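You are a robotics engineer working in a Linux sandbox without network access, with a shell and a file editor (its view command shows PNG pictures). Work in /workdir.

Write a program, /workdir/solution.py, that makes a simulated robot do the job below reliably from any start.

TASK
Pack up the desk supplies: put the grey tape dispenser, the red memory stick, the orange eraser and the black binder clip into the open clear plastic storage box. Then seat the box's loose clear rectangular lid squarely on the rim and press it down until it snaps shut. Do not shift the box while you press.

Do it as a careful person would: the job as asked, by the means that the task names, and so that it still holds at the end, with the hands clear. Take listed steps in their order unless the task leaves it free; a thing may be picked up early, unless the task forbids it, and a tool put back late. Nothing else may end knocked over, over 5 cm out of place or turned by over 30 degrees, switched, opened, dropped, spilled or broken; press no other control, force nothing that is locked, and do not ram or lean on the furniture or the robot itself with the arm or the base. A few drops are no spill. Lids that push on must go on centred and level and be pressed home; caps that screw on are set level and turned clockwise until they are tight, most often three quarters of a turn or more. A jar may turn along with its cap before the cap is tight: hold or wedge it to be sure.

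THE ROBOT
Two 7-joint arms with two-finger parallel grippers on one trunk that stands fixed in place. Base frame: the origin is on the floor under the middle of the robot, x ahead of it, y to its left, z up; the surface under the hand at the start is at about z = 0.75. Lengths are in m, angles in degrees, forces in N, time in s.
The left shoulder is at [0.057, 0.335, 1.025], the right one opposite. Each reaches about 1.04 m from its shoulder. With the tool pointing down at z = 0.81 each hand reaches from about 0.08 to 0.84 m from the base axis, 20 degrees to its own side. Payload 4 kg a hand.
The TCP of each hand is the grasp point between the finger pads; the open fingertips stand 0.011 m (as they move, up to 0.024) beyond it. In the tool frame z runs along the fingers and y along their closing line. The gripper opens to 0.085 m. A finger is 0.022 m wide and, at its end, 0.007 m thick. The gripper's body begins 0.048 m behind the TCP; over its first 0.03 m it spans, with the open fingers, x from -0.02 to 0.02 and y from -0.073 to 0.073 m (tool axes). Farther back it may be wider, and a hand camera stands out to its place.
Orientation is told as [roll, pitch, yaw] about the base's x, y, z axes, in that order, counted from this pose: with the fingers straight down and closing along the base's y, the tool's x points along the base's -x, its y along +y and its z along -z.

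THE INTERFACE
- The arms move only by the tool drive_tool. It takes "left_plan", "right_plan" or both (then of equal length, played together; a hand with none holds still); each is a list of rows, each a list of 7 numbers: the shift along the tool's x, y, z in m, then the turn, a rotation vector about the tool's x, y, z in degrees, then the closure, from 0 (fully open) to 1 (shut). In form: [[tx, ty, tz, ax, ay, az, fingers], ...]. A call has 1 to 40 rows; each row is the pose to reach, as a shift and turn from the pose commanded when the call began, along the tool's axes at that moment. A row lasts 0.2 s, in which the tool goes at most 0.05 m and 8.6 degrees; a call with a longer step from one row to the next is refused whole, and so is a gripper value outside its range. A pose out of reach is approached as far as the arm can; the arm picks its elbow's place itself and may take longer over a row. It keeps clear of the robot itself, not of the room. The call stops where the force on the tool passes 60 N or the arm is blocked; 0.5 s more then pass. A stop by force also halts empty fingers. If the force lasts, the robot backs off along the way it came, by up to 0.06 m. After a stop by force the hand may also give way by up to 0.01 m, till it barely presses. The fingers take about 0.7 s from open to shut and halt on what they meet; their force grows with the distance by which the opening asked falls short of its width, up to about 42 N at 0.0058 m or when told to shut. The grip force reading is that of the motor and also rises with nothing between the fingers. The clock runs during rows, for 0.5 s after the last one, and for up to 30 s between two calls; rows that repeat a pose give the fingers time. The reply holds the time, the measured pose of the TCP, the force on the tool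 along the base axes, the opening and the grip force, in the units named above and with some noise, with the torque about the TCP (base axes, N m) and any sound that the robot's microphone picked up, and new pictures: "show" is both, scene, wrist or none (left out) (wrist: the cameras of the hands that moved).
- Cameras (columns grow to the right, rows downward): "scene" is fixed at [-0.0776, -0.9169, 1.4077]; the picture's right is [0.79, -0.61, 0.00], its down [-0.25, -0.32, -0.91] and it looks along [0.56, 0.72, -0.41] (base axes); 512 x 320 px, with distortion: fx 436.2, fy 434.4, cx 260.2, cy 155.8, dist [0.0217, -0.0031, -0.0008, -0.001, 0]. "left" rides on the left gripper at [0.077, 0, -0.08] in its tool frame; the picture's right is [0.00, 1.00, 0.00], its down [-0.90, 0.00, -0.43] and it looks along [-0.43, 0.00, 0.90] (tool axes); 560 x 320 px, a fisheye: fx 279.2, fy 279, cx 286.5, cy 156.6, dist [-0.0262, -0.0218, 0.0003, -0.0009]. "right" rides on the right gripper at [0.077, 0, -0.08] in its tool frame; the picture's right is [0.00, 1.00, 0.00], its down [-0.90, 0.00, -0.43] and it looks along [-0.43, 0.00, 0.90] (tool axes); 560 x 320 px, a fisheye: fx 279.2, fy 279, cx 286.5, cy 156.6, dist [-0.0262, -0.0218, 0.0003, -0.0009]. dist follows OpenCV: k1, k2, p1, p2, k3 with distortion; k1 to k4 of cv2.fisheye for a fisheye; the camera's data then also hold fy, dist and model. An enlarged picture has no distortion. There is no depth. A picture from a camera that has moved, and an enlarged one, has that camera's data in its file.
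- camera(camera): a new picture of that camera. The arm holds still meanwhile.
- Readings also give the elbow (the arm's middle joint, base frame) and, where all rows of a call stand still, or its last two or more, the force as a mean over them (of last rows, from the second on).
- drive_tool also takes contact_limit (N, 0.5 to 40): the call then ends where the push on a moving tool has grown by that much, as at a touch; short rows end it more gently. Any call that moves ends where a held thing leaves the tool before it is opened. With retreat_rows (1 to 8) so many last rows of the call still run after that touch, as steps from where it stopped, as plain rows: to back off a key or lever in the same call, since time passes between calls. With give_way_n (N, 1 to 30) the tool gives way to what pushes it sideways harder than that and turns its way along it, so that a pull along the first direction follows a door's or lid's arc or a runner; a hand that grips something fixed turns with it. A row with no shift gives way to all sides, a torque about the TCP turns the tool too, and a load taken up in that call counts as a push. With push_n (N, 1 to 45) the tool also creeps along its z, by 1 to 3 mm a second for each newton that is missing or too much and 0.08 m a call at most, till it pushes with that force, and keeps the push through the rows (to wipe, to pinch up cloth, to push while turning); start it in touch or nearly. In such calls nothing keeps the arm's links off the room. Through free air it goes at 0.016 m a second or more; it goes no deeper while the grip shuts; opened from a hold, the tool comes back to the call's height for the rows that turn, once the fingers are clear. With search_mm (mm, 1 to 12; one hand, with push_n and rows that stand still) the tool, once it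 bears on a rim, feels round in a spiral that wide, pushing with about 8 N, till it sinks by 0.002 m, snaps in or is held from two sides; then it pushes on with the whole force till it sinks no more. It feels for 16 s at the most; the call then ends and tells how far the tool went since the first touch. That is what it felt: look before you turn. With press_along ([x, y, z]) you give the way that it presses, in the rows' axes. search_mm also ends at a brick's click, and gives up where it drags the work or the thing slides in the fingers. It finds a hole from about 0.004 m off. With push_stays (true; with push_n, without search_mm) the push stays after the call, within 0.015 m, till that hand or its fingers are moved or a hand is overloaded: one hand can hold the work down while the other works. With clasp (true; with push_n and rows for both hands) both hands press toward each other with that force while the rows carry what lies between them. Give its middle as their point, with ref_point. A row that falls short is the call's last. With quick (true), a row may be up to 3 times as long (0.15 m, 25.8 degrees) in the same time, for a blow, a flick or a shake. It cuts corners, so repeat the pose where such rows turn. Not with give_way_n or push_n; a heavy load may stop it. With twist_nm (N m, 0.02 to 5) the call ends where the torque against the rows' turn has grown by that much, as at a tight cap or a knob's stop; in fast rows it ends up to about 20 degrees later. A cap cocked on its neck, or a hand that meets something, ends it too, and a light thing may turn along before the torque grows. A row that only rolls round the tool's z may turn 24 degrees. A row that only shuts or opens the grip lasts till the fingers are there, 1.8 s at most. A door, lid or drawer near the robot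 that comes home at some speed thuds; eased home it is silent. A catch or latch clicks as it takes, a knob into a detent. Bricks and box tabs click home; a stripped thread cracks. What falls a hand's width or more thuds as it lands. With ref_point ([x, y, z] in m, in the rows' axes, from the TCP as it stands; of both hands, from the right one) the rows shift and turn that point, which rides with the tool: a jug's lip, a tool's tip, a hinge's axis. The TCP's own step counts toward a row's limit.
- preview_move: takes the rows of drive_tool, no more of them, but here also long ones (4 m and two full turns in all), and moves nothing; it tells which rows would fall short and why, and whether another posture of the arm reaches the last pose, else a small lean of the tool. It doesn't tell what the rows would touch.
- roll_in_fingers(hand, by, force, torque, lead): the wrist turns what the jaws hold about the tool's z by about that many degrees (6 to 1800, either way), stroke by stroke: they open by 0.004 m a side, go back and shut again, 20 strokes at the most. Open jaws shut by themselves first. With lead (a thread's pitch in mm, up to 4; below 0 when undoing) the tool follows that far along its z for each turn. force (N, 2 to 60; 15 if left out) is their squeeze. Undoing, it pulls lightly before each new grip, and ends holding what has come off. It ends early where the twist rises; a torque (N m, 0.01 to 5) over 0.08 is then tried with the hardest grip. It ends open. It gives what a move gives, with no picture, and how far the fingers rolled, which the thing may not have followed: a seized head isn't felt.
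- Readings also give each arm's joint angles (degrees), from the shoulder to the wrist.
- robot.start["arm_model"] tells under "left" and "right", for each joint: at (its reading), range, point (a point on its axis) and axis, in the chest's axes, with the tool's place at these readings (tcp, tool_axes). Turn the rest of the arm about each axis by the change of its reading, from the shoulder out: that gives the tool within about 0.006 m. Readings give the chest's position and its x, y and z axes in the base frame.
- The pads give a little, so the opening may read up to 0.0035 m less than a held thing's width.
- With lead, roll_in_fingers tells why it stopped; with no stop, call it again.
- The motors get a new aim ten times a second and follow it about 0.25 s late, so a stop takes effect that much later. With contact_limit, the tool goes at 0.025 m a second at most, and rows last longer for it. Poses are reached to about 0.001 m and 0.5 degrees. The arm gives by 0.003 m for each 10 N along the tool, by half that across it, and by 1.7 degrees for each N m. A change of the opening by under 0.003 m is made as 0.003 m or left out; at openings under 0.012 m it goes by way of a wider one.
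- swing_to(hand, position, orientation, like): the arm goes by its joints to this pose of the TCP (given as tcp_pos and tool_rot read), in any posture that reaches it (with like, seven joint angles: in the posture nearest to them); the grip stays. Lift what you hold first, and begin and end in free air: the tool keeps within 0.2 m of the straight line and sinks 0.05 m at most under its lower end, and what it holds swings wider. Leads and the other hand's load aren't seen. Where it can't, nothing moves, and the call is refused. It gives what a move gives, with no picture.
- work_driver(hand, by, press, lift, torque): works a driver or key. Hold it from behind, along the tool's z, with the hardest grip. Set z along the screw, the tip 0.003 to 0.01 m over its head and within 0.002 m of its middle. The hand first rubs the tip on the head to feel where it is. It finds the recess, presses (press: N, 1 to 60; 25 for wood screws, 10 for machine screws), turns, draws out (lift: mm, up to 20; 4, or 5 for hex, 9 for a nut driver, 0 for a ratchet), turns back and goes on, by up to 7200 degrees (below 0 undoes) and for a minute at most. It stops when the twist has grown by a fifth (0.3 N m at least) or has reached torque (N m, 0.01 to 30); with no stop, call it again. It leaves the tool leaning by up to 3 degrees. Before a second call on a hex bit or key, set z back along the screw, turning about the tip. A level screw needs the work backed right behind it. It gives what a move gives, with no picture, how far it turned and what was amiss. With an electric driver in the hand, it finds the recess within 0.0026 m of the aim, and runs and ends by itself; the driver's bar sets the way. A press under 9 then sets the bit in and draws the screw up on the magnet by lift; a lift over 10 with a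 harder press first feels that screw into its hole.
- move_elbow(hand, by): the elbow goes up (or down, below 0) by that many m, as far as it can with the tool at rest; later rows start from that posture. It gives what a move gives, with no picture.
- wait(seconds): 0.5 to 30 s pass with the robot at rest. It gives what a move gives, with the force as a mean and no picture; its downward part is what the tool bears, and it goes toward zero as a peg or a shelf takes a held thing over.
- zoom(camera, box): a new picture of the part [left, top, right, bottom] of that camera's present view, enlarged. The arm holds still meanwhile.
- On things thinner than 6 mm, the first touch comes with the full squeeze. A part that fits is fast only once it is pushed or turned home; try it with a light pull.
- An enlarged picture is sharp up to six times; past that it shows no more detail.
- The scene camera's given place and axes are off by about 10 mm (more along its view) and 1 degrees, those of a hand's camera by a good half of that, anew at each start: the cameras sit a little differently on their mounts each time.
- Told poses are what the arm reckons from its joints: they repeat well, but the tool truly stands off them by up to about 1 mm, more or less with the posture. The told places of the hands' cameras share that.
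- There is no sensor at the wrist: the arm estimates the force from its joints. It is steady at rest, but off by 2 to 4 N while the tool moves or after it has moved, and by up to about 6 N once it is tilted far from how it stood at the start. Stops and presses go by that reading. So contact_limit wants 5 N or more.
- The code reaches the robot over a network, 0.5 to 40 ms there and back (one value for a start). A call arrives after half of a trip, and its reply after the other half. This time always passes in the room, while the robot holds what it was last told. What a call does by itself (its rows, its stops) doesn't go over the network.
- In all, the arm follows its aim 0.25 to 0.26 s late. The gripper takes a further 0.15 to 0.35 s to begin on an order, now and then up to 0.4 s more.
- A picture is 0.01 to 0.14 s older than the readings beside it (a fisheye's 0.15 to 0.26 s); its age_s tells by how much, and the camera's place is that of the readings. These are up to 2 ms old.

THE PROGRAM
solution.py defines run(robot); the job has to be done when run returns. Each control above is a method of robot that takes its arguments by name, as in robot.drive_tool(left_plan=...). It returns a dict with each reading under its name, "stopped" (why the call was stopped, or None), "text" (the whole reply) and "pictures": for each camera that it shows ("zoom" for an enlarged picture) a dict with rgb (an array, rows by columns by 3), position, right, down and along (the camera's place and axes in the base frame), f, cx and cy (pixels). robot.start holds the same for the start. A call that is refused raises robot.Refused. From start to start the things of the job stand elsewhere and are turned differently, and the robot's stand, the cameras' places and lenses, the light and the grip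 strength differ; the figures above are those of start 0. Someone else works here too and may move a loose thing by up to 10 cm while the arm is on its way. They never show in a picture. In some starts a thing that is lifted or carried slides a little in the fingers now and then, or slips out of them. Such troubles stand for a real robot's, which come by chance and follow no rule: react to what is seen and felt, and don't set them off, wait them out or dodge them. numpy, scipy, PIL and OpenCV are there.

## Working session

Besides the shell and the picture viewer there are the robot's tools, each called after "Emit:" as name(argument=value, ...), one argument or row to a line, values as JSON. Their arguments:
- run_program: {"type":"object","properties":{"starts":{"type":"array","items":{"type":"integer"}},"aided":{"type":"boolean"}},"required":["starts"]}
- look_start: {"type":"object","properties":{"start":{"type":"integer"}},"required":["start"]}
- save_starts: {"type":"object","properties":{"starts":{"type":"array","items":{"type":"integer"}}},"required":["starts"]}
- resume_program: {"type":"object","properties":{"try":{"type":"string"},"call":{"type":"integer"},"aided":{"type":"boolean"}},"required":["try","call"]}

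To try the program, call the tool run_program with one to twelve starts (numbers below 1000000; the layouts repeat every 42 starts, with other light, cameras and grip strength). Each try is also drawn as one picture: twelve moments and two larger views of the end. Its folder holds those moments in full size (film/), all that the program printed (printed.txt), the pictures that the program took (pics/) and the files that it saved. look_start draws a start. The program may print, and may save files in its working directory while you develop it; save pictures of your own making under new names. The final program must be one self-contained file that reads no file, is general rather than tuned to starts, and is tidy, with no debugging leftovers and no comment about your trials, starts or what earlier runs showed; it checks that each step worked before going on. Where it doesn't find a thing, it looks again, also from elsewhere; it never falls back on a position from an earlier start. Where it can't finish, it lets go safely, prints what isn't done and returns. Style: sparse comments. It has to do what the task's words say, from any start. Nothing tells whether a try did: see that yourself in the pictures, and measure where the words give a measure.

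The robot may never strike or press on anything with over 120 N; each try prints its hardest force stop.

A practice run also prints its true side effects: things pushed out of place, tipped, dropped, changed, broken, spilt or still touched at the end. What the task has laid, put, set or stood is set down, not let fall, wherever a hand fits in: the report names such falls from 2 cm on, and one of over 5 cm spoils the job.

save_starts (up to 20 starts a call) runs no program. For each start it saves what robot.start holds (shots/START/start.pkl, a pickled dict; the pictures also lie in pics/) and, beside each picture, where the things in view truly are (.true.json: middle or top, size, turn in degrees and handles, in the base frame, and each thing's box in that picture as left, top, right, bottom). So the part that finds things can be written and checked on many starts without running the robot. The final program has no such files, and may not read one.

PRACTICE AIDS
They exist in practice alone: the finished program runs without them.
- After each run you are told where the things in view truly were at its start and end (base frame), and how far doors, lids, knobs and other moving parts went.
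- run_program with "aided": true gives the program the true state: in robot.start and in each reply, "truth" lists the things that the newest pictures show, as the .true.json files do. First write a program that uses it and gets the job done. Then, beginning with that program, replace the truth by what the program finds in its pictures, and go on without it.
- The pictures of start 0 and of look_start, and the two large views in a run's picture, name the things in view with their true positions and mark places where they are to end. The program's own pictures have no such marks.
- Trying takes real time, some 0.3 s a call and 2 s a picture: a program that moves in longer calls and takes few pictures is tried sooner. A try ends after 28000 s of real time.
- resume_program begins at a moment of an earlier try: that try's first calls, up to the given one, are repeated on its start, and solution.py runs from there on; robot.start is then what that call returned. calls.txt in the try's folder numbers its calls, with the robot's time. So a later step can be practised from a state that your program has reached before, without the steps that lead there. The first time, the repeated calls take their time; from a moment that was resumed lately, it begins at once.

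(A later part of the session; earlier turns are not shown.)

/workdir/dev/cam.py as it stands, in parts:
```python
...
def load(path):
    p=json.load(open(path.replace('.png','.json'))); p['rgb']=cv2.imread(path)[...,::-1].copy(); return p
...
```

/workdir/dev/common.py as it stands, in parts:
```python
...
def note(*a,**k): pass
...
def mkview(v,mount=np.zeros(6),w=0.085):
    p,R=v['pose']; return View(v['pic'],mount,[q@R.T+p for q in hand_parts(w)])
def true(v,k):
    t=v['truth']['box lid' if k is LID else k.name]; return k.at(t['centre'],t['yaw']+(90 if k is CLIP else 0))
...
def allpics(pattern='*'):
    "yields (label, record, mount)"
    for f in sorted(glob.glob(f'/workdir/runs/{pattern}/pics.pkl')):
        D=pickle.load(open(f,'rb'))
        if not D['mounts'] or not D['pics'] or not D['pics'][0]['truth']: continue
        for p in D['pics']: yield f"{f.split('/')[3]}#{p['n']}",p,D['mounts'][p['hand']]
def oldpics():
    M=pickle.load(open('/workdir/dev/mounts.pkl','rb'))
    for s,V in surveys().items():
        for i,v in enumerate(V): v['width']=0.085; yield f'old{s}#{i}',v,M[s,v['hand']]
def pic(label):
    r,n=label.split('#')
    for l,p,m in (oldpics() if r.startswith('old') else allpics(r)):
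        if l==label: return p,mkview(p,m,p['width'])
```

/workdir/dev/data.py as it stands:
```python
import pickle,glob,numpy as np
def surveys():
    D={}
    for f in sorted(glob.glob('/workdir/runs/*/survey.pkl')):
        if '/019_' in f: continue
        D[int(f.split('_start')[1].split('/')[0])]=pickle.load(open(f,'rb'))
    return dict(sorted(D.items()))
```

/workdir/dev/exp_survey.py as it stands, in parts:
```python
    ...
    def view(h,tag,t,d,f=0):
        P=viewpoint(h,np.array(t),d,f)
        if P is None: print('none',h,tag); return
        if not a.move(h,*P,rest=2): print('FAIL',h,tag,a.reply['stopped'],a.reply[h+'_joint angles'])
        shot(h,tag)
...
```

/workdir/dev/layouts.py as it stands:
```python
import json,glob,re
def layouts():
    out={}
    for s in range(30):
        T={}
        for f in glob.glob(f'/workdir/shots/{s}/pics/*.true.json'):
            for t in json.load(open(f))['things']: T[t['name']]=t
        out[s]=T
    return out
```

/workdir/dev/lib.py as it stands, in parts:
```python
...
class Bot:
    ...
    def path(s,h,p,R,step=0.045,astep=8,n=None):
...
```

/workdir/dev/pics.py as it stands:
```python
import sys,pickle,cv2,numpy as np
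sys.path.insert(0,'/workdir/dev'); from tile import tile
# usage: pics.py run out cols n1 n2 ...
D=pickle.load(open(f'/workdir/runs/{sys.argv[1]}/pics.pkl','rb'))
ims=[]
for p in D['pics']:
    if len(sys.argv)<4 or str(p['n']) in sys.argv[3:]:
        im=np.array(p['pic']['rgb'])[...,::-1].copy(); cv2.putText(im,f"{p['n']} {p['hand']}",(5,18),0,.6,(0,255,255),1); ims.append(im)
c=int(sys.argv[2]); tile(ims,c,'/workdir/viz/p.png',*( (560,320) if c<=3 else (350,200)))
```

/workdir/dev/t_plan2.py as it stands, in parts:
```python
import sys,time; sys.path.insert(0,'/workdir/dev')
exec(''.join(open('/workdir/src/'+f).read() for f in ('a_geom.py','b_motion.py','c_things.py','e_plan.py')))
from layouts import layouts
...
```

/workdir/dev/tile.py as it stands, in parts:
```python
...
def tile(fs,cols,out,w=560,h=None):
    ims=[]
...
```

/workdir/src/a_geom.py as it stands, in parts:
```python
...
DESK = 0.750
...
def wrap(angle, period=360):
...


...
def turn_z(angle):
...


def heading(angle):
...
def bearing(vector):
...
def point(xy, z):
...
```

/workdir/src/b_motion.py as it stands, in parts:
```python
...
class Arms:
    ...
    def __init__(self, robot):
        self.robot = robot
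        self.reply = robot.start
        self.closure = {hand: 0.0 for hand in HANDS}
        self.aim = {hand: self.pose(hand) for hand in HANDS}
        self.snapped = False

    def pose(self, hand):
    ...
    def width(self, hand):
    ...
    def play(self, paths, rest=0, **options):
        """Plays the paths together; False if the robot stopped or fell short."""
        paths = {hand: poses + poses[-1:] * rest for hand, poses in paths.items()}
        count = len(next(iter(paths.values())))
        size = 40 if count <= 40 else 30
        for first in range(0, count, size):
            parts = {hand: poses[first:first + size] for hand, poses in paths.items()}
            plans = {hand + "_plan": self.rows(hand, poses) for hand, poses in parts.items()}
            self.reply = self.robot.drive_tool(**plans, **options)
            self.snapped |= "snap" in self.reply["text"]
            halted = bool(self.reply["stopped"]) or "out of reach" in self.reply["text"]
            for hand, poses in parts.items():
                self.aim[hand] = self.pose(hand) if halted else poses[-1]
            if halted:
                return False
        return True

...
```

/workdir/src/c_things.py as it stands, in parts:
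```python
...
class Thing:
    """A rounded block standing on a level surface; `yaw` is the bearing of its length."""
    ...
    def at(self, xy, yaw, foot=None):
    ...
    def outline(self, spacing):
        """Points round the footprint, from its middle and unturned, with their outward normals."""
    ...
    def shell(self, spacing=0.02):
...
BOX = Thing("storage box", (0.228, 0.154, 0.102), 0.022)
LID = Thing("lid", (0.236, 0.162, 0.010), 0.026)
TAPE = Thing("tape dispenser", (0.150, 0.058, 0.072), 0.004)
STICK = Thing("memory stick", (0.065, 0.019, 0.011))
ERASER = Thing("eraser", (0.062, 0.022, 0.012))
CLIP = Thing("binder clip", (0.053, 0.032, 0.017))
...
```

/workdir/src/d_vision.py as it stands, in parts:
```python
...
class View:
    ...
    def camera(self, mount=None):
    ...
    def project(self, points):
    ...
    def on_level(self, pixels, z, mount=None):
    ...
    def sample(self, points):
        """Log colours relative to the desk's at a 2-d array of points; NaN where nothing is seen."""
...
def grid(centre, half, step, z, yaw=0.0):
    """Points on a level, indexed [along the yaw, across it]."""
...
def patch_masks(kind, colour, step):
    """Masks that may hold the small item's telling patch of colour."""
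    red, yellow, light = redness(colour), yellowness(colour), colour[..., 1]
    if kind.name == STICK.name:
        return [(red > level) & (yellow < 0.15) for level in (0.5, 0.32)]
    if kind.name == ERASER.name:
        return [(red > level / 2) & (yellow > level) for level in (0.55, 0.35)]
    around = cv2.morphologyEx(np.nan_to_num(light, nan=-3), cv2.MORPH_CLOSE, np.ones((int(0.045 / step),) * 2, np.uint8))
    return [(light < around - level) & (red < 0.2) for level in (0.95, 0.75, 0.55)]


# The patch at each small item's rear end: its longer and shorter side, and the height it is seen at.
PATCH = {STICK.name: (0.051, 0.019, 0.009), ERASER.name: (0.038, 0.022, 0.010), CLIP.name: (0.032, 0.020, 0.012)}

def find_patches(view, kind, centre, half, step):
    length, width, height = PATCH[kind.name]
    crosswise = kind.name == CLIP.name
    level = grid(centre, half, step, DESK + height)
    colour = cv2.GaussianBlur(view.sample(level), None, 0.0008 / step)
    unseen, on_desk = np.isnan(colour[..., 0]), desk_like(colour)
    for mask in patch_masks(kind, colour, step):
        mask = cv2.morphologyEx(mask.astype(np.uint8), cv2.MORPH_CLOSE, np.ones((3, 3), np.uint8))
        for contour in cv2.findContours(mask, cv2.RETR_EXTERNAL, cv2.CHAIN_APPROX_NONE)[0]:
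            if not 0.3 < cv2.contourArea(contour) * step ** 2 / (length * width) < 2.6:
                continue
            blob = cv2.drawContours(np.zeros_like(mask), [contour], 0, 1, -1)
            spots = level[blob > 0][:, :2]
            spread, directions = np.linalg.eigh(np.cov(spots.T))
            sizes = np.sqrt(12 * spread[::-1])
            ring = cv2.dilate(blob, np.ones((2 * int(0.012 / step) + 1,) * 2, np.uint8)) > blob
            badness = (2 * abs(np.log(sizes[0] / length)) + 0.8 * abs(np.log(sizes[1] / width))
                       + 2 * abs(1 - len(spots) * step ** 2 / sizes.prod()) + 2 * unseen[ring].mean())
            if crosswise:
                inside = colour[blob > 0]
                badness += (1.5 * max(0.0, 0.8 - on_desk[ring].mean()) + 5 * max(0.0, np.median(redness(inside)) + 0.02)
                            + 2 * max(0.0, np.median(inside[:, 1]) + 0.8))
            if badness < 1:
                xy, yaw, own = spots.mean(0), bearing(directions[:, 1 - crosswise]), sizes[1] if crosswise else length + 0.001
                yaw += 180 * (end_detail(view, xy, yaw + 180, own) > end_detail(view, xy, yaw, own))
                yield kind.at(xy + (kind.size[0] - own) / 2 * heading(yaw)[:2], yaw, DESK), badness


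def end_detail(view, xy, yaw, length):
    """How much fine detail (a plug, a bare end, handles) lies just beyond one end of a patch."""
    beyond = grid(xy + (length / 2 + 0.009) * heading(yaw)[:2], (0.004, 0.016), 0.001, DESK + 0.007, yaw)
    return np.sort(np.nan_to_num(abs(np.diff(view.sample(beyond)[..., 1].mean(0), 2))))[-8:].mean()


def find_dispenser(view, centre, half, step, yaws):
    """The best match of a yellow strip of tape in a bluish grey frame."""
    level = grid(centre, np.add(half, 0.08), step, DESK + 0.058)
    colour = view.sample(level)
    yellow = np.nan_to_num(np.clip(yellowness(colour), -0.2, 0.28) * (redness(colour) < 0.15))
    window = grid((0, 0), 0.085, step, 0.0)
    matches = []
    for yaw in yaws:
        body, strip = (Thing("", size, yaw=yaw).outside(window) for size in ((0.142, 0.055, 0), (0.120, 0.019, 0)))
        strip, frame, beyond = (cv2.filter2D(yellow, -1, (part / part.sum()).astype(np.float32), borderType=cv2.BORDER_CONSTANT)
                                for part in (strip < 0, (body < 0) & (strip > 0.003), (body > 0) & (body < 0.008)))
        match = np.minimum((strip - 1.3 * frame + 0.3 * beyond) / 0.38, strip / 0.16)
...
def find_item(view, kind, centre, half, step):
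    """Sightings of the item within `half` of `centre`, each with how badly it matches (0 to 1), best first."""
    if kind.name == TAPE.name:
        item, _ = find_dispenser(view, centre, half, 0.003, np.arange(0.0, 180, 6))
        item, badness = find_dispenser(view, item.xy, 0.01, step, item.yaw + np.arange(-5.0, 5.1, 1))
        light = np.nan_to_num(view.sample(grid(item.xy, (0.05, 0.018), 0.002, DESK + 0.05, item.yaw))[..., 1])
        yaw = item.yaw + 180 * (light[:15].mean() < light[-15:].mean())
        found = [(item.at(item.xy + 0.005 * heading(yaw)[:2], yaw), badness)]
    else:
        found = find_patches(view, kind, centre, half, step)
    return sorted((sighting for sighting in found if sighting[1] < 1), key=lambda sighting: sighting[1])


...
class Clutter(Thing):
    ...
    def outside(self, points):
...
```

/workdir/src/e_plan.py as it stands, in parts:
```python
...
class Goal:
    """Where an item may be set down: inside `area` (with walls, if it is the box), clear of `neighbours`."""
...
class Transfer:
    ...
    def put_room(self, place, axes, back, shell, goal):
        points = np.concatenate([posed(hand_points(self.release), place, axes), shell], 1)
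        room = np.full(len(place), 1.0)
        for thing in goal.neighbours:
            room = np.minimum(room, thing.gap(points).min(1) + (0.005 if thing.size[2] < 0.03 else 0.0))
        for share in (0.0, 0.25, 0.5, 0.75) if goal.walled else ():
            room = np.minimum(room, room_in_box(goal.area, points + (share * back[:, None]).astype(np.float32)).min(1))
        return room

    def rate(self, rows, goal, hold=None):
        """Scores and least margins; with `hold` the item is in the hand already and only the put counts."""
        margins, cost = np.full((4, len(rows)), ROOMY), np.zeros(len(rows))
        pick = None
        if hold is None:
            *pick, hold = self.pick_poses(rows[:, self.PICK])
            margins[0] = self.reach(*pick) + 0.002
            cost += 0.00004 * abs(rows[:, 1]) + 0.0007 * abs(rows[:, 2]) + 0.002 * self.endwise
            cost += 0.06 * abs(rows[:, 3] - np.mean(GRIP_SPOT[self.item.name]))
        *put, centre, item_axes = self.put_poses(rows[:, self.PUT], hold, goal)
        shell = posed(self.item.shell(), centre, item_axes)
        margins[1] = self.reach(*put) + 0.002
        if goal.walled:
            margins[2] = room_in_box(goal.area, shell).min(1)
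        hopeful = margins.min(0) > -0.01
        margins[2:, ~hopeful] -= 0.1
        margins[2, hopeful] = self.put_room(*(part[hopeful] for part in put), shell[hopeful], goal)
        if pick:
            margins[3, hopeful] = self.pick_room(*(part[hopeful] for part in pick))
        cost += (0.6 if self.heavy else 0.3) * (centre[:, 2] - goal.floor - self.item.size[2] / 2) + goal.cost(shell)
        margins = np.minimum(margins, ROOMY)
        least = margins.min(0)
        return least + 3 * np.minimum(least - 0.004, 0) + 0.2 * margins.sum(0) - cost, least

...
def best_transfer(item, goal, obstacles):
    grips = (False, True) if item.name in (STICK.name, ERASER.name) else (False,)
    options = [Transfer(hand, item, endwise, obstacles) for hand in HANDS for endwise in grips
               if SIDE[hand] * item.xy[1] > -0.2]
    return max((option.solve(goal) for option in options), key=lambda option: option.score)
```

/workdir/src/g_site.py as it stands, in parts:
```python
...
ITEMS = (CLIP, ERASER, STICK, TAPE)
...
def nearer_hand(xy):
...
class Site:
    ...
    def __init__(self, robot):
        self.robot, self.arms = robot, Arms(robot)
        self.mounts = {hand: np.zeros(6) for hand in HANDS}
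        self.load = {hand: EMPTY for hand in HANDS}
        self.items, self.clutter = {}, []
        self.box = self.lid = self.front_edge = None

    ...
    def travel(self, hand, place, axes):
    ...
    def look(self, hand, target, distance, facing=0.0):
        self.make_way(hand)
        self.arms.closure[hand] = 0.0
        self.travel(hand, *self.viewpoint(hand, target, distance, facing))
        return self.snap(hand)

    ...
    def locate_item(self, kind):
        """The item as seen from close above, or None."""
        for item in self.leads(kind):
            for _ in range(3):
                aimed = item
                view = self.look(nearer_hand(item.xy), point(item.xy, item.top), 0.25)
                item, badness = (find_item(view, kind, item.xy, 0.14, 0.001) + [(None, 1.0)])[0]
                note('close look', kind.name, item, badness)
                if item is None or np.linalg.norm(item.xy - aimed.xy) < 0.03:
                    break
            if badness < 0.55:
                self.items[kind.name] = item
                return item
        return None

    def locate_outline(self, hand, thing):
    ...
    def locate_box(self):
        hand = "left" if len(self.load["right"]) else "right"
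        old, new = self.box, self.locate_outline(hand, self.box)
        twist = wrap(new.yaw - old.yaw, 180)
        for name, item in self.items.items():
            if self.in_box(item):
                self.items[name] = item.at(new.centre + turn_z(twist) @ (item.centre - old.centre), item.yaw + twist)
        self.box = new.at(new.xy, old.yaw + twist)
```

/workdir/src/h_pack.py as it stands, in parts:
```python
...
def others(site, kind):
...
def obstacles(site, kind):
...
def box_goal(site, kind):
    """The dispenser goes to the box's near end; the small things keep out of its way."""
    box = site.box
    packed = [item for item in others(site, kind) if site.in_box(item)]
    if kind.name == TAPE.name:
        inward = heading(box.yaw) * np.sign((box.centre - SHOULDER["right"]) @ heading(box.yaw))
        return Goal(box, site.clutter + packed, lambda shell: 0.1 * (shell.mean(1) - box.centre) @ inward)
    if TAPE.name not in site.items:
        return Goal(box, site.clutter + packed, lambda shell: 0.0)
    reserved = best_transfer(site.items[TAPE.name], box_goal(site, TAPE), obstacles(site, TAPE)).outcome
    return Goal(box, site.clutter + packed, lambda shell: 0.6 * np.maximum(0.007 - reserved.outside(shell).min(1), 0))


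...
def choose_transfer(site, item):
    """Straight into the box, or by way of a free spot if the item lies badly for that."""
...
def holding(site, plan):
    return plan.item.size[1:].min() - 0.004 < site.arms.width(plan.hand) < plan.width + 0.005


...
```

View /workdir/viz/p.png

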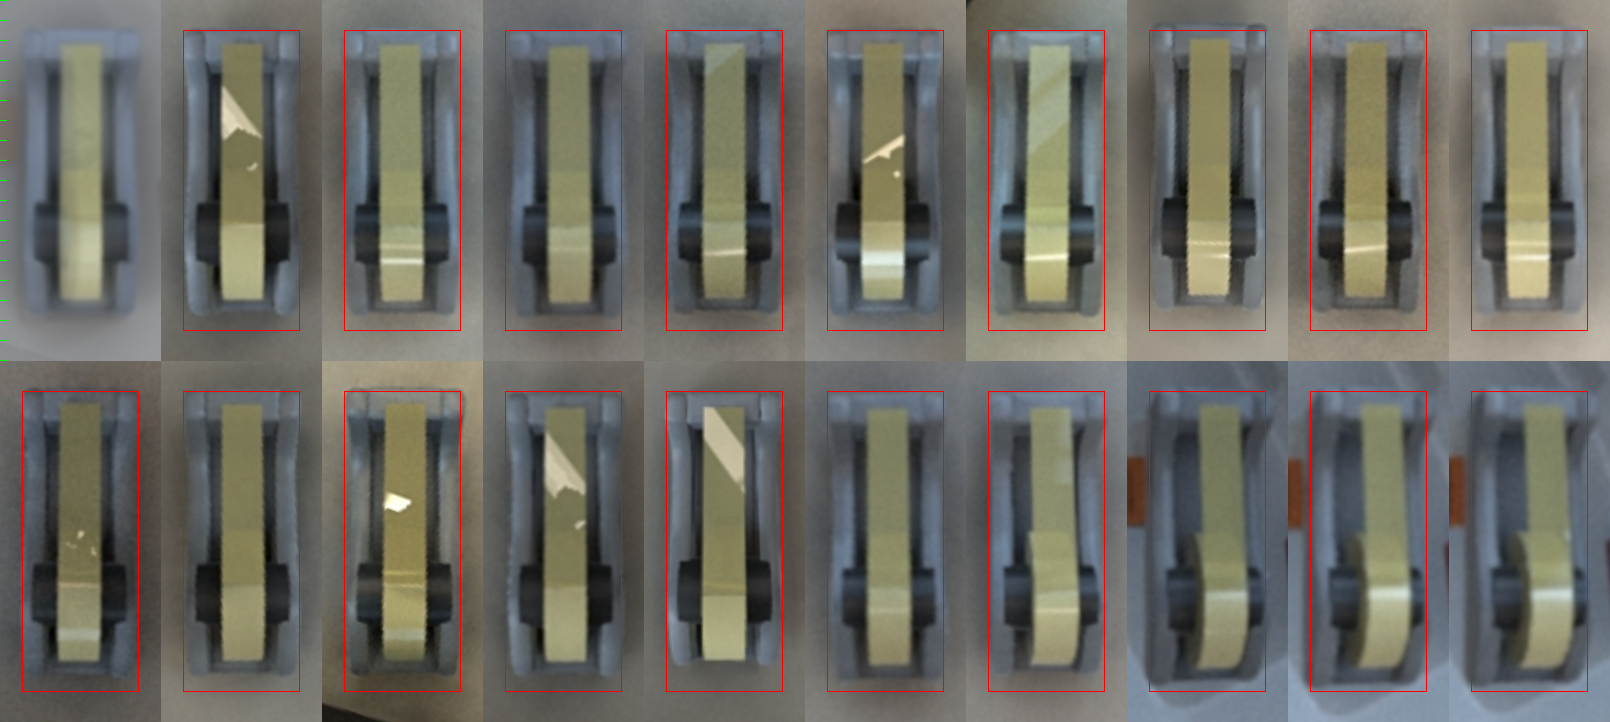

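```bash
cd /workdir; cat > dev/sub.py <<'E'
def sub(p,a,b):
    p='/workdir/src/'+p; s=open(p).read(); assert s.count(a)==1,(p,s.count(a),a); open(p,'w').write(s.replace(a,b))
E
PYTHONPATH=dev python - <<'E'
from sub import sub
sub('d_vision.py','''        light = np.nan_to_num(view.sample(grid(item.xy, (0.05, 0.018), 0.002, DESK + 0.05, item.yaw))[..., 1])
        yaw = item.yaw + 180 * (light[:15].mean() < light[-15:].mean())
        found = [(item.at(item.xy + 0.005 * heading(yaw)[:2], yaw), badness)]''','''        light = np.nan_to_num(view.sample(grid(item.xy, (0.04, 0.02), 0.002, DESK + 0.048, item.yaw))[..., 1], nan=-0.7)
        beside_strip = light[:, [0, 1, 2, -3, -2, -1]]
        to_dark_hub = item.yaw + 180 * (beside_strip[:11].mean() < beside_strip[-11:].mean())
        found = [(item.at(item.xy + 0.004 * heading(to_dark_hub)[:2], to_dark_hub), badness)]''')
sub('d_vision.py','''(yellow < 0.15) for level in (0.5, 0.32)]''','''(yellow < 0.08) for level in (0.5, 0.32)]''')
sub('d_vision.py','''[(red > level / 2) & (yellow > level) for level in (0.55, 0.35)]''','''[(red > level) & (yellow > 0.1) for level in (0.33, 0.22)]''')
E
cat > dev/t_reg.py <<'E'
exec(open('/workdir/dev/common.py').read())
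import itertools
np.set_printoptions(suppress=True,linewidth=200,precision=2)
kinds=[k for k in (CLIP,ERASER,STICK,TAPE) if k.name[0] in sys.argv[1]]
src=itertools.chain(oldpics(),allpics()) if len(sys.argv)<3 else allpics(sys.argv[2])
R={k.name:[] for k in kinds}; F={k.name:[] for k in kinds}
for lab,p,m in src:
    v=None; cam=np.array(p['pic']['position'])
    if cam[2]>1.1 or p['width']<0.08: continue
    for k in kinds:
        t=p['truth'].get(k.name)
        if not t or not 0.7<t['centre'][2]<0.8: continue
        T=true(p,k); v=v or mkview(p,m,p['width'])
        aim=v.on_level(v.middle[None],DESK)[0]
        if np.linalg.norm(T.xy-aim[:2])>0.09:
            f=[x for x in find_item(v,k,aim,0.14,0.001) if np.linalg.norm(x[0].xy-T.xy)>0.05] if k is not TAPE else []
            if f: F[k.name].append((round(f[0][1],2),lab))
            continue
        if np.isnan(v.sample(grid(T.xy,T.size[:2]/2+0.003,0.004,T.top,T.yaw))).mean()>0.02: continue
        f=find_item(v,k,T.xy,0.14,0.001)
        if not f: print('MISS',k.name,lab); continue
        I,b=f[0]; e=turn_z(-T.yaw)@(I.centre-T.centre)*1000; e[2]=wrap(I.yaw-T.yaw)
        if b>0.5 or abs(e[0])>5 or abs(e[1])>4 or abs(e[2])>10: print('BAD',k.name,lab,e,round(b,2),'inbox' if true(p,BOX).outside(T.centre)<0 else '')
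        else: R[k.name].append((*e,b))
for k,r in R.items():
    r=np.array(r); print(k,len(r),'mean',r.mean(0),'sd',r.std(0),'max',abs(r).max(0),'false',sorted(F[k])[:5])
E
time OMP_NUM_THREADS=1 python dev/t_reg.py bemt
```

```text
BAD binder clip 021_start0#88 [ 2.55  1.08 10.69] 0.24 inbox
BAD binder clip 022_start1#30 [ -0.09  -3.74 -10.73] 0.06 
BAD binder clip 022_start1#32 [ -4.76  -5.38 -25.15] 0.58 
BAD binder clip 022_start1#36 [ -4.17  -4.32 -17.33] 0.57 
BAD eraser 022_start2#108 [-23.96   1.84 178.25] 0.14 inbox
BAD tape dispenser 022_start2#108 [1.47 6.6  0.  ] 0.22 inbox
binder clip 31 mean [ 1.56 -0.61 -0.57  0.18] sd [2.17 1.42 3.46 0.09] max [4.57 3.23 9.79 0.37] false [(np.float64(0.47), '022_start2#82'), (np.float64(0.83), '021_start0#60'), (np.float64(0.99), 'old1#12'), (np.float64(1.0), 'old0#13')]
eraser 42 mean [1.21 0.43 0.3  0.1 ] sd [1.23 0.97 0.62 0.03] max [3.33 2.31 1.58 0.17] false []
memory stick 25 mean [-0.03  0.46  0.27  0.06] sd [1.18 1.05 0.49 0.02] max [3.02 2.35 1.31 0.15] false []
tape dispenser 16 mean [-0.55  0.34  0.06  0.15] sd [1.11 1.13 0.56 0.08] max [2.87 2.49 1.   0.37] false []
real	0m9.774s
user	0m9.040s
sys	0m0.719s
```

```bash
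cd /workdir; cat > dev/crop.py <<'E'
exec(open('/workdir/dev/common.py').read())
k={'b':CLIP,'e':ERASER,'m':STICK,'t':TAPE}[sys.argv[1]]; ims=[]
h=0.1 if k is TAPE else 0.05
for lab in sys.argv[2:]:
    p,v=pic(lab); T=true(p,k); G=grid(T.xy,h,h/150,DESK+(0.05 if k is TAPE else 0.012),T.yaw)
    im=cv2.remap(np.array(p['pic']['rgb']),v.project(G).astype(np.float32),None,cv2.INTER_LINEAR)[...,::-1].copy()
    im=np.clip((im/255.)**0.7*255,0,255).astype(np.uint8)
    f=find_item(v,k,T.xy,0.14,0.001)
    for I,col in [(T,(0,255,0))]+[(x[0],(0,0,255)) for x in f[:1]]:
        o=(I.outline(0.1)[0]@turn_z(I.yaw).T+I.centre-T.centre)@turn_z(T.yaw)
        cv2.polylines(im,[np.int32(o[:,[1,0]]/(h/150)+150)],True,col,1)
    cv2.putText(im,lab,(3,14),0,.45,(0,255,255),1); ims.append(im)
tile(ims,min(5,len(ims)),'/workdir/viz/p.png',301,301)
E
python dev/crop.py b 021_start0#88 022_start1#30 022_start1#32 022_start1#36 022_start2#82 021_start0#30 021_start0#43 021_start0#45 021_start0#56 022_start2#30; grep -E "#(30|32|34|36|38|40) " runs/022_start1/log.txt | cut -c1-200;  python dev/pics.py 022_start2 1 82 >/dev/null; cp viz/p.png viz/p1.png; python dev/crop.py b 021_start0#88 022_start1#30 022_start1#32 022_start1#36 022_start2#82 021_start0#30 021_start0#43 021_start0#45 021_start0#56 022_start2#30
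```

```text
#30 t62 close look binder clip <binder 0.729,0.128,-134 err -3.0,2.2,-10.2> 0.0825
#30 t62 plan binder clip left False 0.0172 0.0120 [0.76 8.3 0.11 -0.02 0.34 0.28 -0.18 88.8 -14.9 -28 0.17]
#32 t65 pre-grasp <binder 0.730,0.133,-150 err -1.9,7.0,-26.0> 0.5766
#34 t68 close look binder clip <binder 0.728,0.126,-132 err -3.6,0.3,-8.4> 0.2408
#34 t68 plan binder clip left False 0.0166 0.0120 [0.76 4.03 -1.05 -0.02 0.29 0.27 -0.18 79.3 -20 -28 0.15]
#36 t72 pre-grasp <binder 0.731,0.132,-141 err -1.3,5.9,-17.4> 0.5789
#40 t80    TRUE binder clip [0.728, 0.126, 0.885] 138 tilt 1 [0.876, 0.894]
```

View /workdir/viz/p.png

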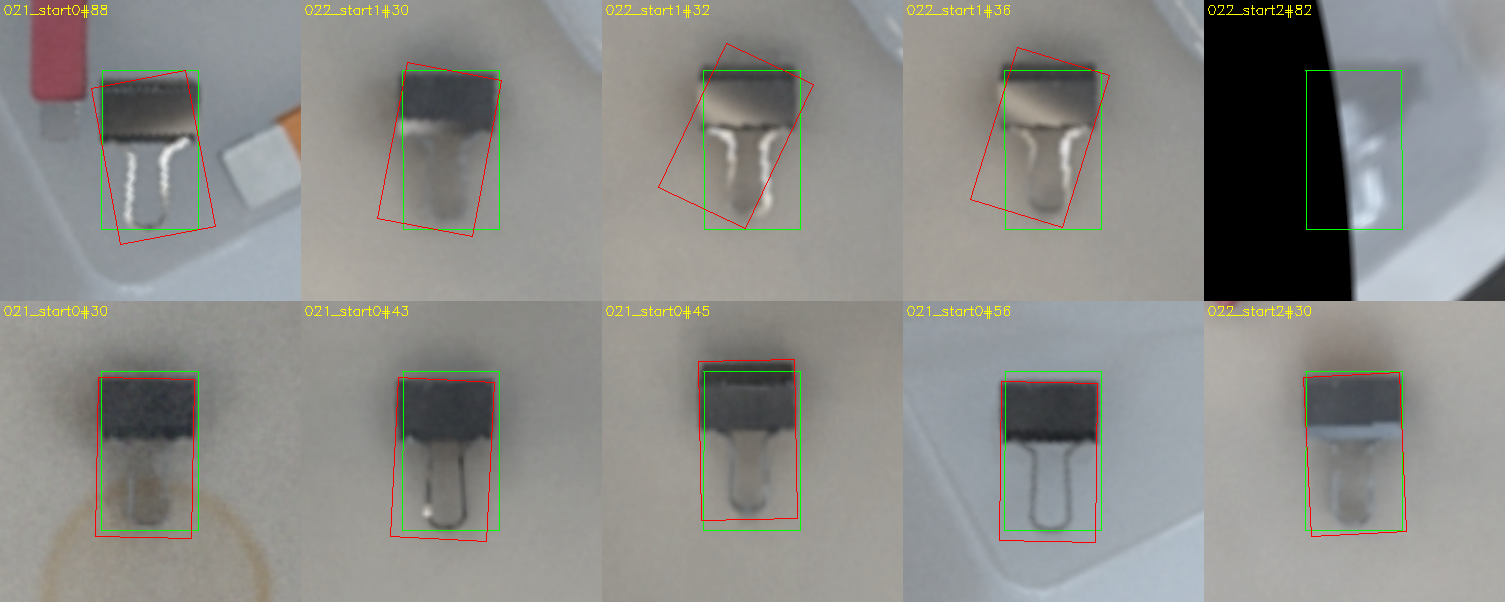

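View /workdir/viz/p1.png

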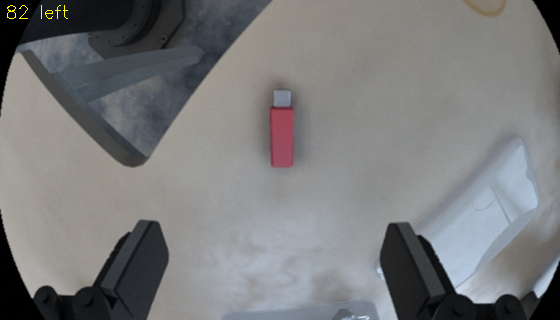

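```bash
cd /workdir; PYTHONPATH=dev python - <<'E'
from sub import sub
sub('d_vision.py','''            if badness < 1:
                xy, yaw, own = spots.mean(0), bearing(directions[:, 1 - crosswise]), sizes[1] if crosswise else length + 0.001
                yaw += 180 * (end_detail(view, xy, yaw + 180, own) > end_detail(view, xy, yaw, own))
                yield kind.at(xy + (kind.size[0] - own) / 2 * heading(yaw)[:2], yaw, DESK), badness
''','''            if badness < 1:
                xy, yaw, own = spots.mean(0), bearing(directions[:, 1 - crosswise]), width if crosswise else length
                if crosswise:
                    xy, yaw, contrast = fit_dark_block(view, xy, yaw, (width, length, height))
                    badness = badness / 2 + 2 * (1 - contrast)
                yaw += 180 * (end_detail(view, xy, yaw + 180, own) > end_detail(view, xy, yaw, own))
                yield kind.at(xy + (kind.size[0] - own) / 2 * heading(yaw)[:2], yaw, DESK), badness


def fit_dark_block(view, xy, yaw, size):
    """The nearby pose in which a block's edges are the sharpest, which a gleam on its top doesn't upset."""
    points, normals = Thing("", size).outline(0.004)
    sides = abs(points[:, :2]).min(1) < min(size[:2]) / 2 - 1e-6
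    sides |= abs(points[:, 0]) < size[0] / 2 - 1e-6
    centres = grid(xy, 0.006, 0.001, DESK + size[2]).reshape(-1, 1, 3)
    inset = max(0.002, 1.5 * (view.camera()[0][2] - DESK) / view.focal[0])
    fits = []
    for angle in yaw + np.arange(-36.0, 37.0, 2.0):
        outer, inner = (view.sample(centres + (points + k * inset * normals) @ turn_z(angle).T)[..., 1] for k in (1, -1))
        contrast = np.tanh(np.nan_to_num(outer - inner) / 0.45).mean(1)
        fits.append((centres[contrast.argmax(), 0, :2], angle, contrast.max()))
    return max(fits, key=lambda fit: fit[2])
''')
sub('d_vision.py','''    sides = abs(points[:, :2]).min(1) < min(size[:2]) / 2 - 1e-6
    sides |= abs(points[:, 0]) < size[0] / 2 - 1e-6
''','')
sub('d_vision.py','CLIP.name: (0.032, 0.020, 0.012)','CLIP.name: (0.032, 0.021, 0.012)')
sub('d_vision.py','STICK.name: (0.051, 0.019, 0.009), ERASER.name: (0.038, 0.022, 0.010)','STICK.name: (0.052, 0.019, 0.009), ERASER.name: (0.040, 0.022, 0.010)')
E
time OMP_NUM_THREADS=1 python dev/t_reg.py bem
cat > dev/t_surv.py <<'E'
exec(open('/workdir/dev/common.py').read())
import itertools
src=itertools.chain(oldpics(),allpics()) if len(sys.argv)<3 else allpics(sys.argv[2])
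kinds=[k for k in (CLIP,ERASER,STICK,TAPE) if k.name[0] in sys.argv[1]]
R={k.name:[] for k in kinds}; F={k.name:[] for k in kinds}
for lab,p,m in src:
    cam=np.array(p['pic']['position'])
    if cam[2]<1.17 or p['width']<0.08: continue
    v=mkview(p,m,p['width'])
    for k in kinds:
        if k.name not in p['truth']: continue
        T=true(p,k); f=find_item(v,k,cam,(0.3,0.42),0.002)
        F[k.name]+=[(round(float(b),2),lab,I.xy.round(2)) for I,b in f if np.linalg.norm(I.xy-T.xy)>0.05][:1]
        good=[b for I,b in f if np.linalg.norm(I.xy-T.xy)<=0.05]
        vis=not np.isnan(v.sample(grid(T.xy,T.size[:2]/2+0.003,0.004,T.top,T.yaw))).any() and (abs(T.xy-cam[:2])<(0.25,0.3)).all()
        if vis and p['truth'][k.name]['centre'][2]<0.8:
            if not good: print('MISS',k.name,lab,(T.xy-cam[:2]).round(2))
            else: R[k.name].append(good[0])
for k,r in R.items(): print(k,len(r),np.percentile(r,(50,90,100)).round(2),len(F[k]),sorted(F[k],key=lambda x:x[0])[:5])
E
time OMP_NUM_THREADS=1 python dev/t_surv.py bemt
```

```text
BAD binder clip old1#7 [ -2.36  -4.62 -13.71] 0.8 
BAD binder clip old2#6 [-1.77 -1.41 -0.96] 0.51 
BAD binder clip old2#7 [-4.62 -1.35 -0.16] 0.87 
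BAD binder clip old3#7 [-3.07  2.47  0.98] 0.98 
BAD binder clip old4#7 [ 0.77 -1.18 -5.52] 0.59 
MISS binder clip old5#7
BAD binder clip old6#7 [ 0.19 -0.83 -1.97] 0.62 
BAD binder clip old9#7 [-2.5  -0.77 -1.92] 0.85 
BAD binder clip old10#7 [ 1.71 -1.57 -0.14] 0.55 
BAD binder clip old11#7 [-4.17 -1.05  0.35] 1.0 
BAD binder clip 022_start1#30 [ -2.72  -4.52 -12.73] 0.8 
MISS binder clip 022_start1#32
BAD binder clip 022_start1#34 [1.56 2.26 6.66] 0.86 
MISS binder clip 022_start1#36
BAD binder clip 022_start2#30 [-3.98 -0.28  2.84] 0.9 
BAD binder clip 022_start2#32 [ 2.74 -0.09  1.82] 0.55 
MISS binder clip 022_start2#39
BAD binder clip 022_start2#41 [-4.08 -0.3   1.25] 0.91 
BAD binder clip 022_start2#56 [1.53 1.46 3.76] 0.67 inbox
BAD binder clip 022_start2#78 [-1.23  0.44 -0.38] 0.65 inbox
BAD eraser 022_start2#108 [-23.46   1.83 178.25] 0.24 inbox
binder clip 15 mean [ 1.36 -0.55  0.59  0.3 ] sd [1.93 1.09 1.11 0.08] max [3.21 2.62 2.94 0.45] false []
eraser 42 mean [0.7  0.42 0.29 0.19] sd [1.23 0.99 0.61 0.03] max [2.9  2.3  1.5  0.27] false []
memory stick 25 mean [-0.05  0.48  0.27  0.07] sd [1.17 1.06 0.49 0.03] max [3.02 2.35 1.31 0.18] false []
MISS binder clip old8#0 [-0.15 -0.07]
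MISS binder clip old9#0 [0.03 0.06]
MISS eraser 022_start0#94 [ 0.21 -0.28]
MISS binder clip 022_start1#66 [ 0.23 -0.  ]
binder clip 28 [0.46 0.78 0.95] 0 []
eraser 42 [0.28 0.38 0.81] 0 []
memory stick 27 [0.12 0.15 0.21] 0 []
tape dispenser 8 [0.24 0.39 0.5 ] 0 []
real	0m9.265s
user	0m8.715s
sys	0m0.536s

real	0m34.929s
user	0m34.666s
sys	0m0.556s
```

```bash
cd /workdir; python - <<'E'
p='src/d_vision.py'; s=open(p).read()
a=s.index("            if badness < 1:\n                xy, yaw, own"); b=s.index("def end_detail")
s=s[:a]+'''            if badness < 1:
                xy, yaw, own = spots.mean(0), bearing(directions[:, 1 - crosswise]), sizes[1] if crosswise else length + 0.001
                yaw += 180 * (end_detail(view, xy, yaw + 180, own) > end_detail(view, xy, yaw, own))
                rear = xy - own / 2 * heading(yaw)[:2]
                if crosswise:
                    rear, yaw, contrast = fit_clip_back(view, rear, yaw)
                    badness = 0.6 * badness + max(0.0, 0.9 - contrast)
                yield kind.at(rear + kind.size[0] / 2 * heading(yaw)[:2], yaw, DESK), badness


def fit_clip_back(view, rear, yaw):
    """The nearby pose in which the edges of the clip's back are sharpest; a gleam on its top doesn't upset them."""
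    half = CLIP.size[1] / 2
    edges = np.array([(0, y, 0, -1, 0, 0) for y in np.linspace(0.002 - half, half - 0.002, 10)]
                     + [(x, side * half, 0, 0, side, 0) for x in np.linspace(0.002, 0.013, 4) for side in (1, -1)])
    centres = grid(rear, 0.007, 0.001, DESK + 0.014).reshape(-1, 1, 3)
    inset = 2 * (view.camera()[0][2] - DESK) / view.focal[0]
    fits = []
    for angle in yaw + np.arange(-36.0, 37.0, 2.0):
        outer, inner = (view.sample(centres + (edges[:, :3] + k * edges[:, 3:]) @ turn_z(angle).T)[..., 1] for k in (inset, -inset))
        contrast = np.tanh(np.nan_to_num(outer - inner) / 0.6).mean(1)
        fits.append((centres[contrast.argmax(), 0, :2], angle, contrast.max()))
    return max(fits, key=lambda fit: fit[2])


'''+s[b:]
s=s.replace('STICK.name: (0.052, 0.019, 0.009), ERASER.name: (0.040, 0.022, 0.010)','STICK.name: (0.051, 0.019, 0.009), ERASER.name: (0.038, 0.022, 0.010)').replace('CLIP.name: (0.032, 0.021, 0.012)','CLIP.name: (0.032, 0.020, 0.012)')
open(p,'w').write(s)
E
export OMP_NUM_THREADS=1; python dev/t_reg.py b;  python dev/t_surv.py b
```

```text
BAD binder clip 022_start1#32 [-2.25 -2.78 -3.15] 0.65 
BAD binder clip 022_start1#36 [-3.23 -2.04 -1.33] 0.6 
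binder clip 33 mean [ 1.77 -0.63 -0.14  0.18] sd [1.96 0.88 1.49 0.1 ] max [3.95 2.3  3.97 0.45] false [(np.float64(0.67), '022_start2#82'), (np.float64(0.78), 'old1#12'), (np.float64(0.8), '021_start0#60'), (np.float64(0.85), 'old0#13')]
MISS binder clip old8#0 [-0.15 -0.07]
binder clip 30 [0.15 0.31 0.61] 16 [(0.66, '022_start1#6', array([0.84, 0.45])), (0.7, 'old0#0', array([0.79, 0.46])), (0.72, 'old4#0', array([0.84, 0.45])), (0.73, 'old9#0', array([0.84, 0.45])), (0.77, 'old10#0', array([0.84, 0.45]))]
```

```bash
cd /workdir; PYTHONPATH=dev python - <<'E'
from sub import sub
sub('e_plan.py','(False, True) if item.name in (STICK.name, ERASER.name) else (False,)','(False, True) if item.name == ERASER.name else (False,)')
sub('e_plan.py','0.002 * self.endwise','0.007 * self.endwise')
sub('e_plan.py','thing.gap(points).min(1) + (0.005 if thing.size[2] < 0.03 else 0.0))','thing.gap(points).min(1) + (0.002 if thing.size[2] < 0.03 else 0.0))')
sub('b_motion.py','''            halted = bool''','''            self.lost |= "left the tool" in self.reply["text"]
            halted = bool''')
sub('b_motion.py','''        self.snapped = False
''','''        self.snapped = self.lost = False
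''')
sub('g_site.py','''            for _ in range(3):
                aimed = item
                view = self.look(nearer_hand(item.xy), point(item.xy, item.top), 0.25)
                item, badness = (find_item(view, kind, item.xy, 0.14, 0.001) + [(None, 1.0)])[0]
                note('close look', kind.name, item, badness)
                if item is None or np.linalg.norm(item.xy - aimed.xy) < 0.03:
                    break
            if badness < 0.55:
                self.items[kind.name] = item
                return item
        return None
''','''            for facing in (0, 40, -40):
                aimed = point(item.xy, item.top)
                found = find_item(self.look(nearer_hand(aimed), aimed, 0.25, facing), kind, aimed, 0.14, 0.001)
                note('close look', kind.name, *(found[0] if found else ()))
                if not found:
                    break
                item, badness = found[0]
                if badness < 0.5 and (np.linalg.norm(item.xy - aimed[:2]) < 0.03 or facing):
                    self.items[kind.name] = item
                    return item
        return None
''')
sub('g_site.py','''        self.box = self.lid = self.front_edge = None''','''        self.box = self.lid = self.front_edge = self.reserved = None''')
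sub('g_site.py','''        self.box = new.at(new.xy, old.yaw + twist)
''','''        self.box, self.reserved = new.at(new.xy, old.yaw + twist), None
''')
sub('h_pack.py','''    reserved = best_transfer(site.items[TAPE.name], box_goal(site, TAPE), obstacles(site, TAPE)).outcome
    return Goal(box, site.clutter + packed, lambda shell: 0.6 * np.maximum(0.007 - reserved.outside(shell).min(1), 0))''','''    site.reserved = site.reserved or best_transfer(site.items[TAPE.name], box_goal(site, TAPE), obstacles(site, TAPE)).outcome

    def crowding(shell):
        gap = site.reserved.outside(shell).min(1)
        return 0.5 * np.maximum(0.008 - gap, 0) + 0.15 * np.maximum(0.022 - gap, 0)

    return Goal(box, site.clutter + packed, crowding)''')
sub('h_pack.py','''    return plan.item.size[1:].min() - 0.004 < site.arms.width(plan.hand) < plan.width + 0.005''','''    return not site.arms.lost and plan.item.size[1:].min() - 0.004 < site.arms.width(plan.hand) < plan.width + 0.005''')
sub('h_pack.py','''    arms.closure[hand] = 0.0
    if not site.travel(hand, place + back, axes) or''','''    arms.closure[hand], arms.lost = 0.0, False
    if not site.travel(hand, place + back, axes) or''')
E
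cat > dev/t_plan3.py <<'E'
exec(open('/workdir/dev/common.py').read())
from layouts import layouts
import types,json
L=layouts()
SH=json.load(open('/workdir/dev/shifts.json'))
def clutter_of(s):
    dx,dy=SH[str(s)]
    o=np.array([0.943+dx,-0.414+dy])
    return [Thing('rack',(0.265,0.33,0.102),0,o,4),Thing('rack2',(0.155,0.33,0.29),0,o+(0.055,0.004),4),Thing('h',(0.295,0.2,0.09),0.04,(0.795+dx,0.584+dy),-60)],dx,dy
if __name__=='__main__':
  for s in eval(sys.argv[1]):
    T=L[s]; t0=time.time()
    mk=lambda k:k.at(T[k.name]['centre'],T[k.name]['yaw']+(90 if k is CLIP else 0))
    cl,dx,dy=clutter_of(s)
    site=types.SimpleNamespace(box=mk(BOX),lid=LID.at((0.82+dx,0.22+dy),90),items={k.name:mk(k) for k in ITEMS},clutter=cl,front_edge=0.478+dx,reserved=None)
    site.in_box=lambda it:site.box.outside(it.centre)<0
    txt=f'{s:2d}'
    for k in ITEMS:
        for n in range(3):
            t=choose_transfer(site,site.items[k.name]); site.items[k.name]=t.outcome
            if t.goal.walled: break
            txt+=f' R{t.hand[0]}{"E" if t.endwise else ""}({t.margin*1e3:.0f})'
        ov=min(t.outcome.outside(o.shell(0.005)@turn_z(o.yaw).T+o.centre).min() for o in others(site,k)) if k is TAPE else site.reserved.outside(t.outcome.shell()@turn_z(t.outcome.yaw).T+t.outcome.centre).min()
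        txt+=f' {k.name[:3]} {t.hand[0]}{"E" if t.endwise else ""} m{t.margin*1e3:3.0f} t{np.hypot(*t.row[0,8:10]):2.0f} o{ov*1e3:3.0f} |'
    print(txt,f'{time.time()-t0:.0f}s',flush=True)
E
python - <<'E'
import json,glob,re
# desk shift of each layout, from whatever fixed things its start pictures list
import sys; sys.path.insert(0,'/workdir/dev')
from layouts import layouts
L=layouts()
print({k for T in L.values() for k in T})
E
```

```text
{'eraser', 'storage box', 'memory stick', 'tape dispenser', 'binder clip'}
```

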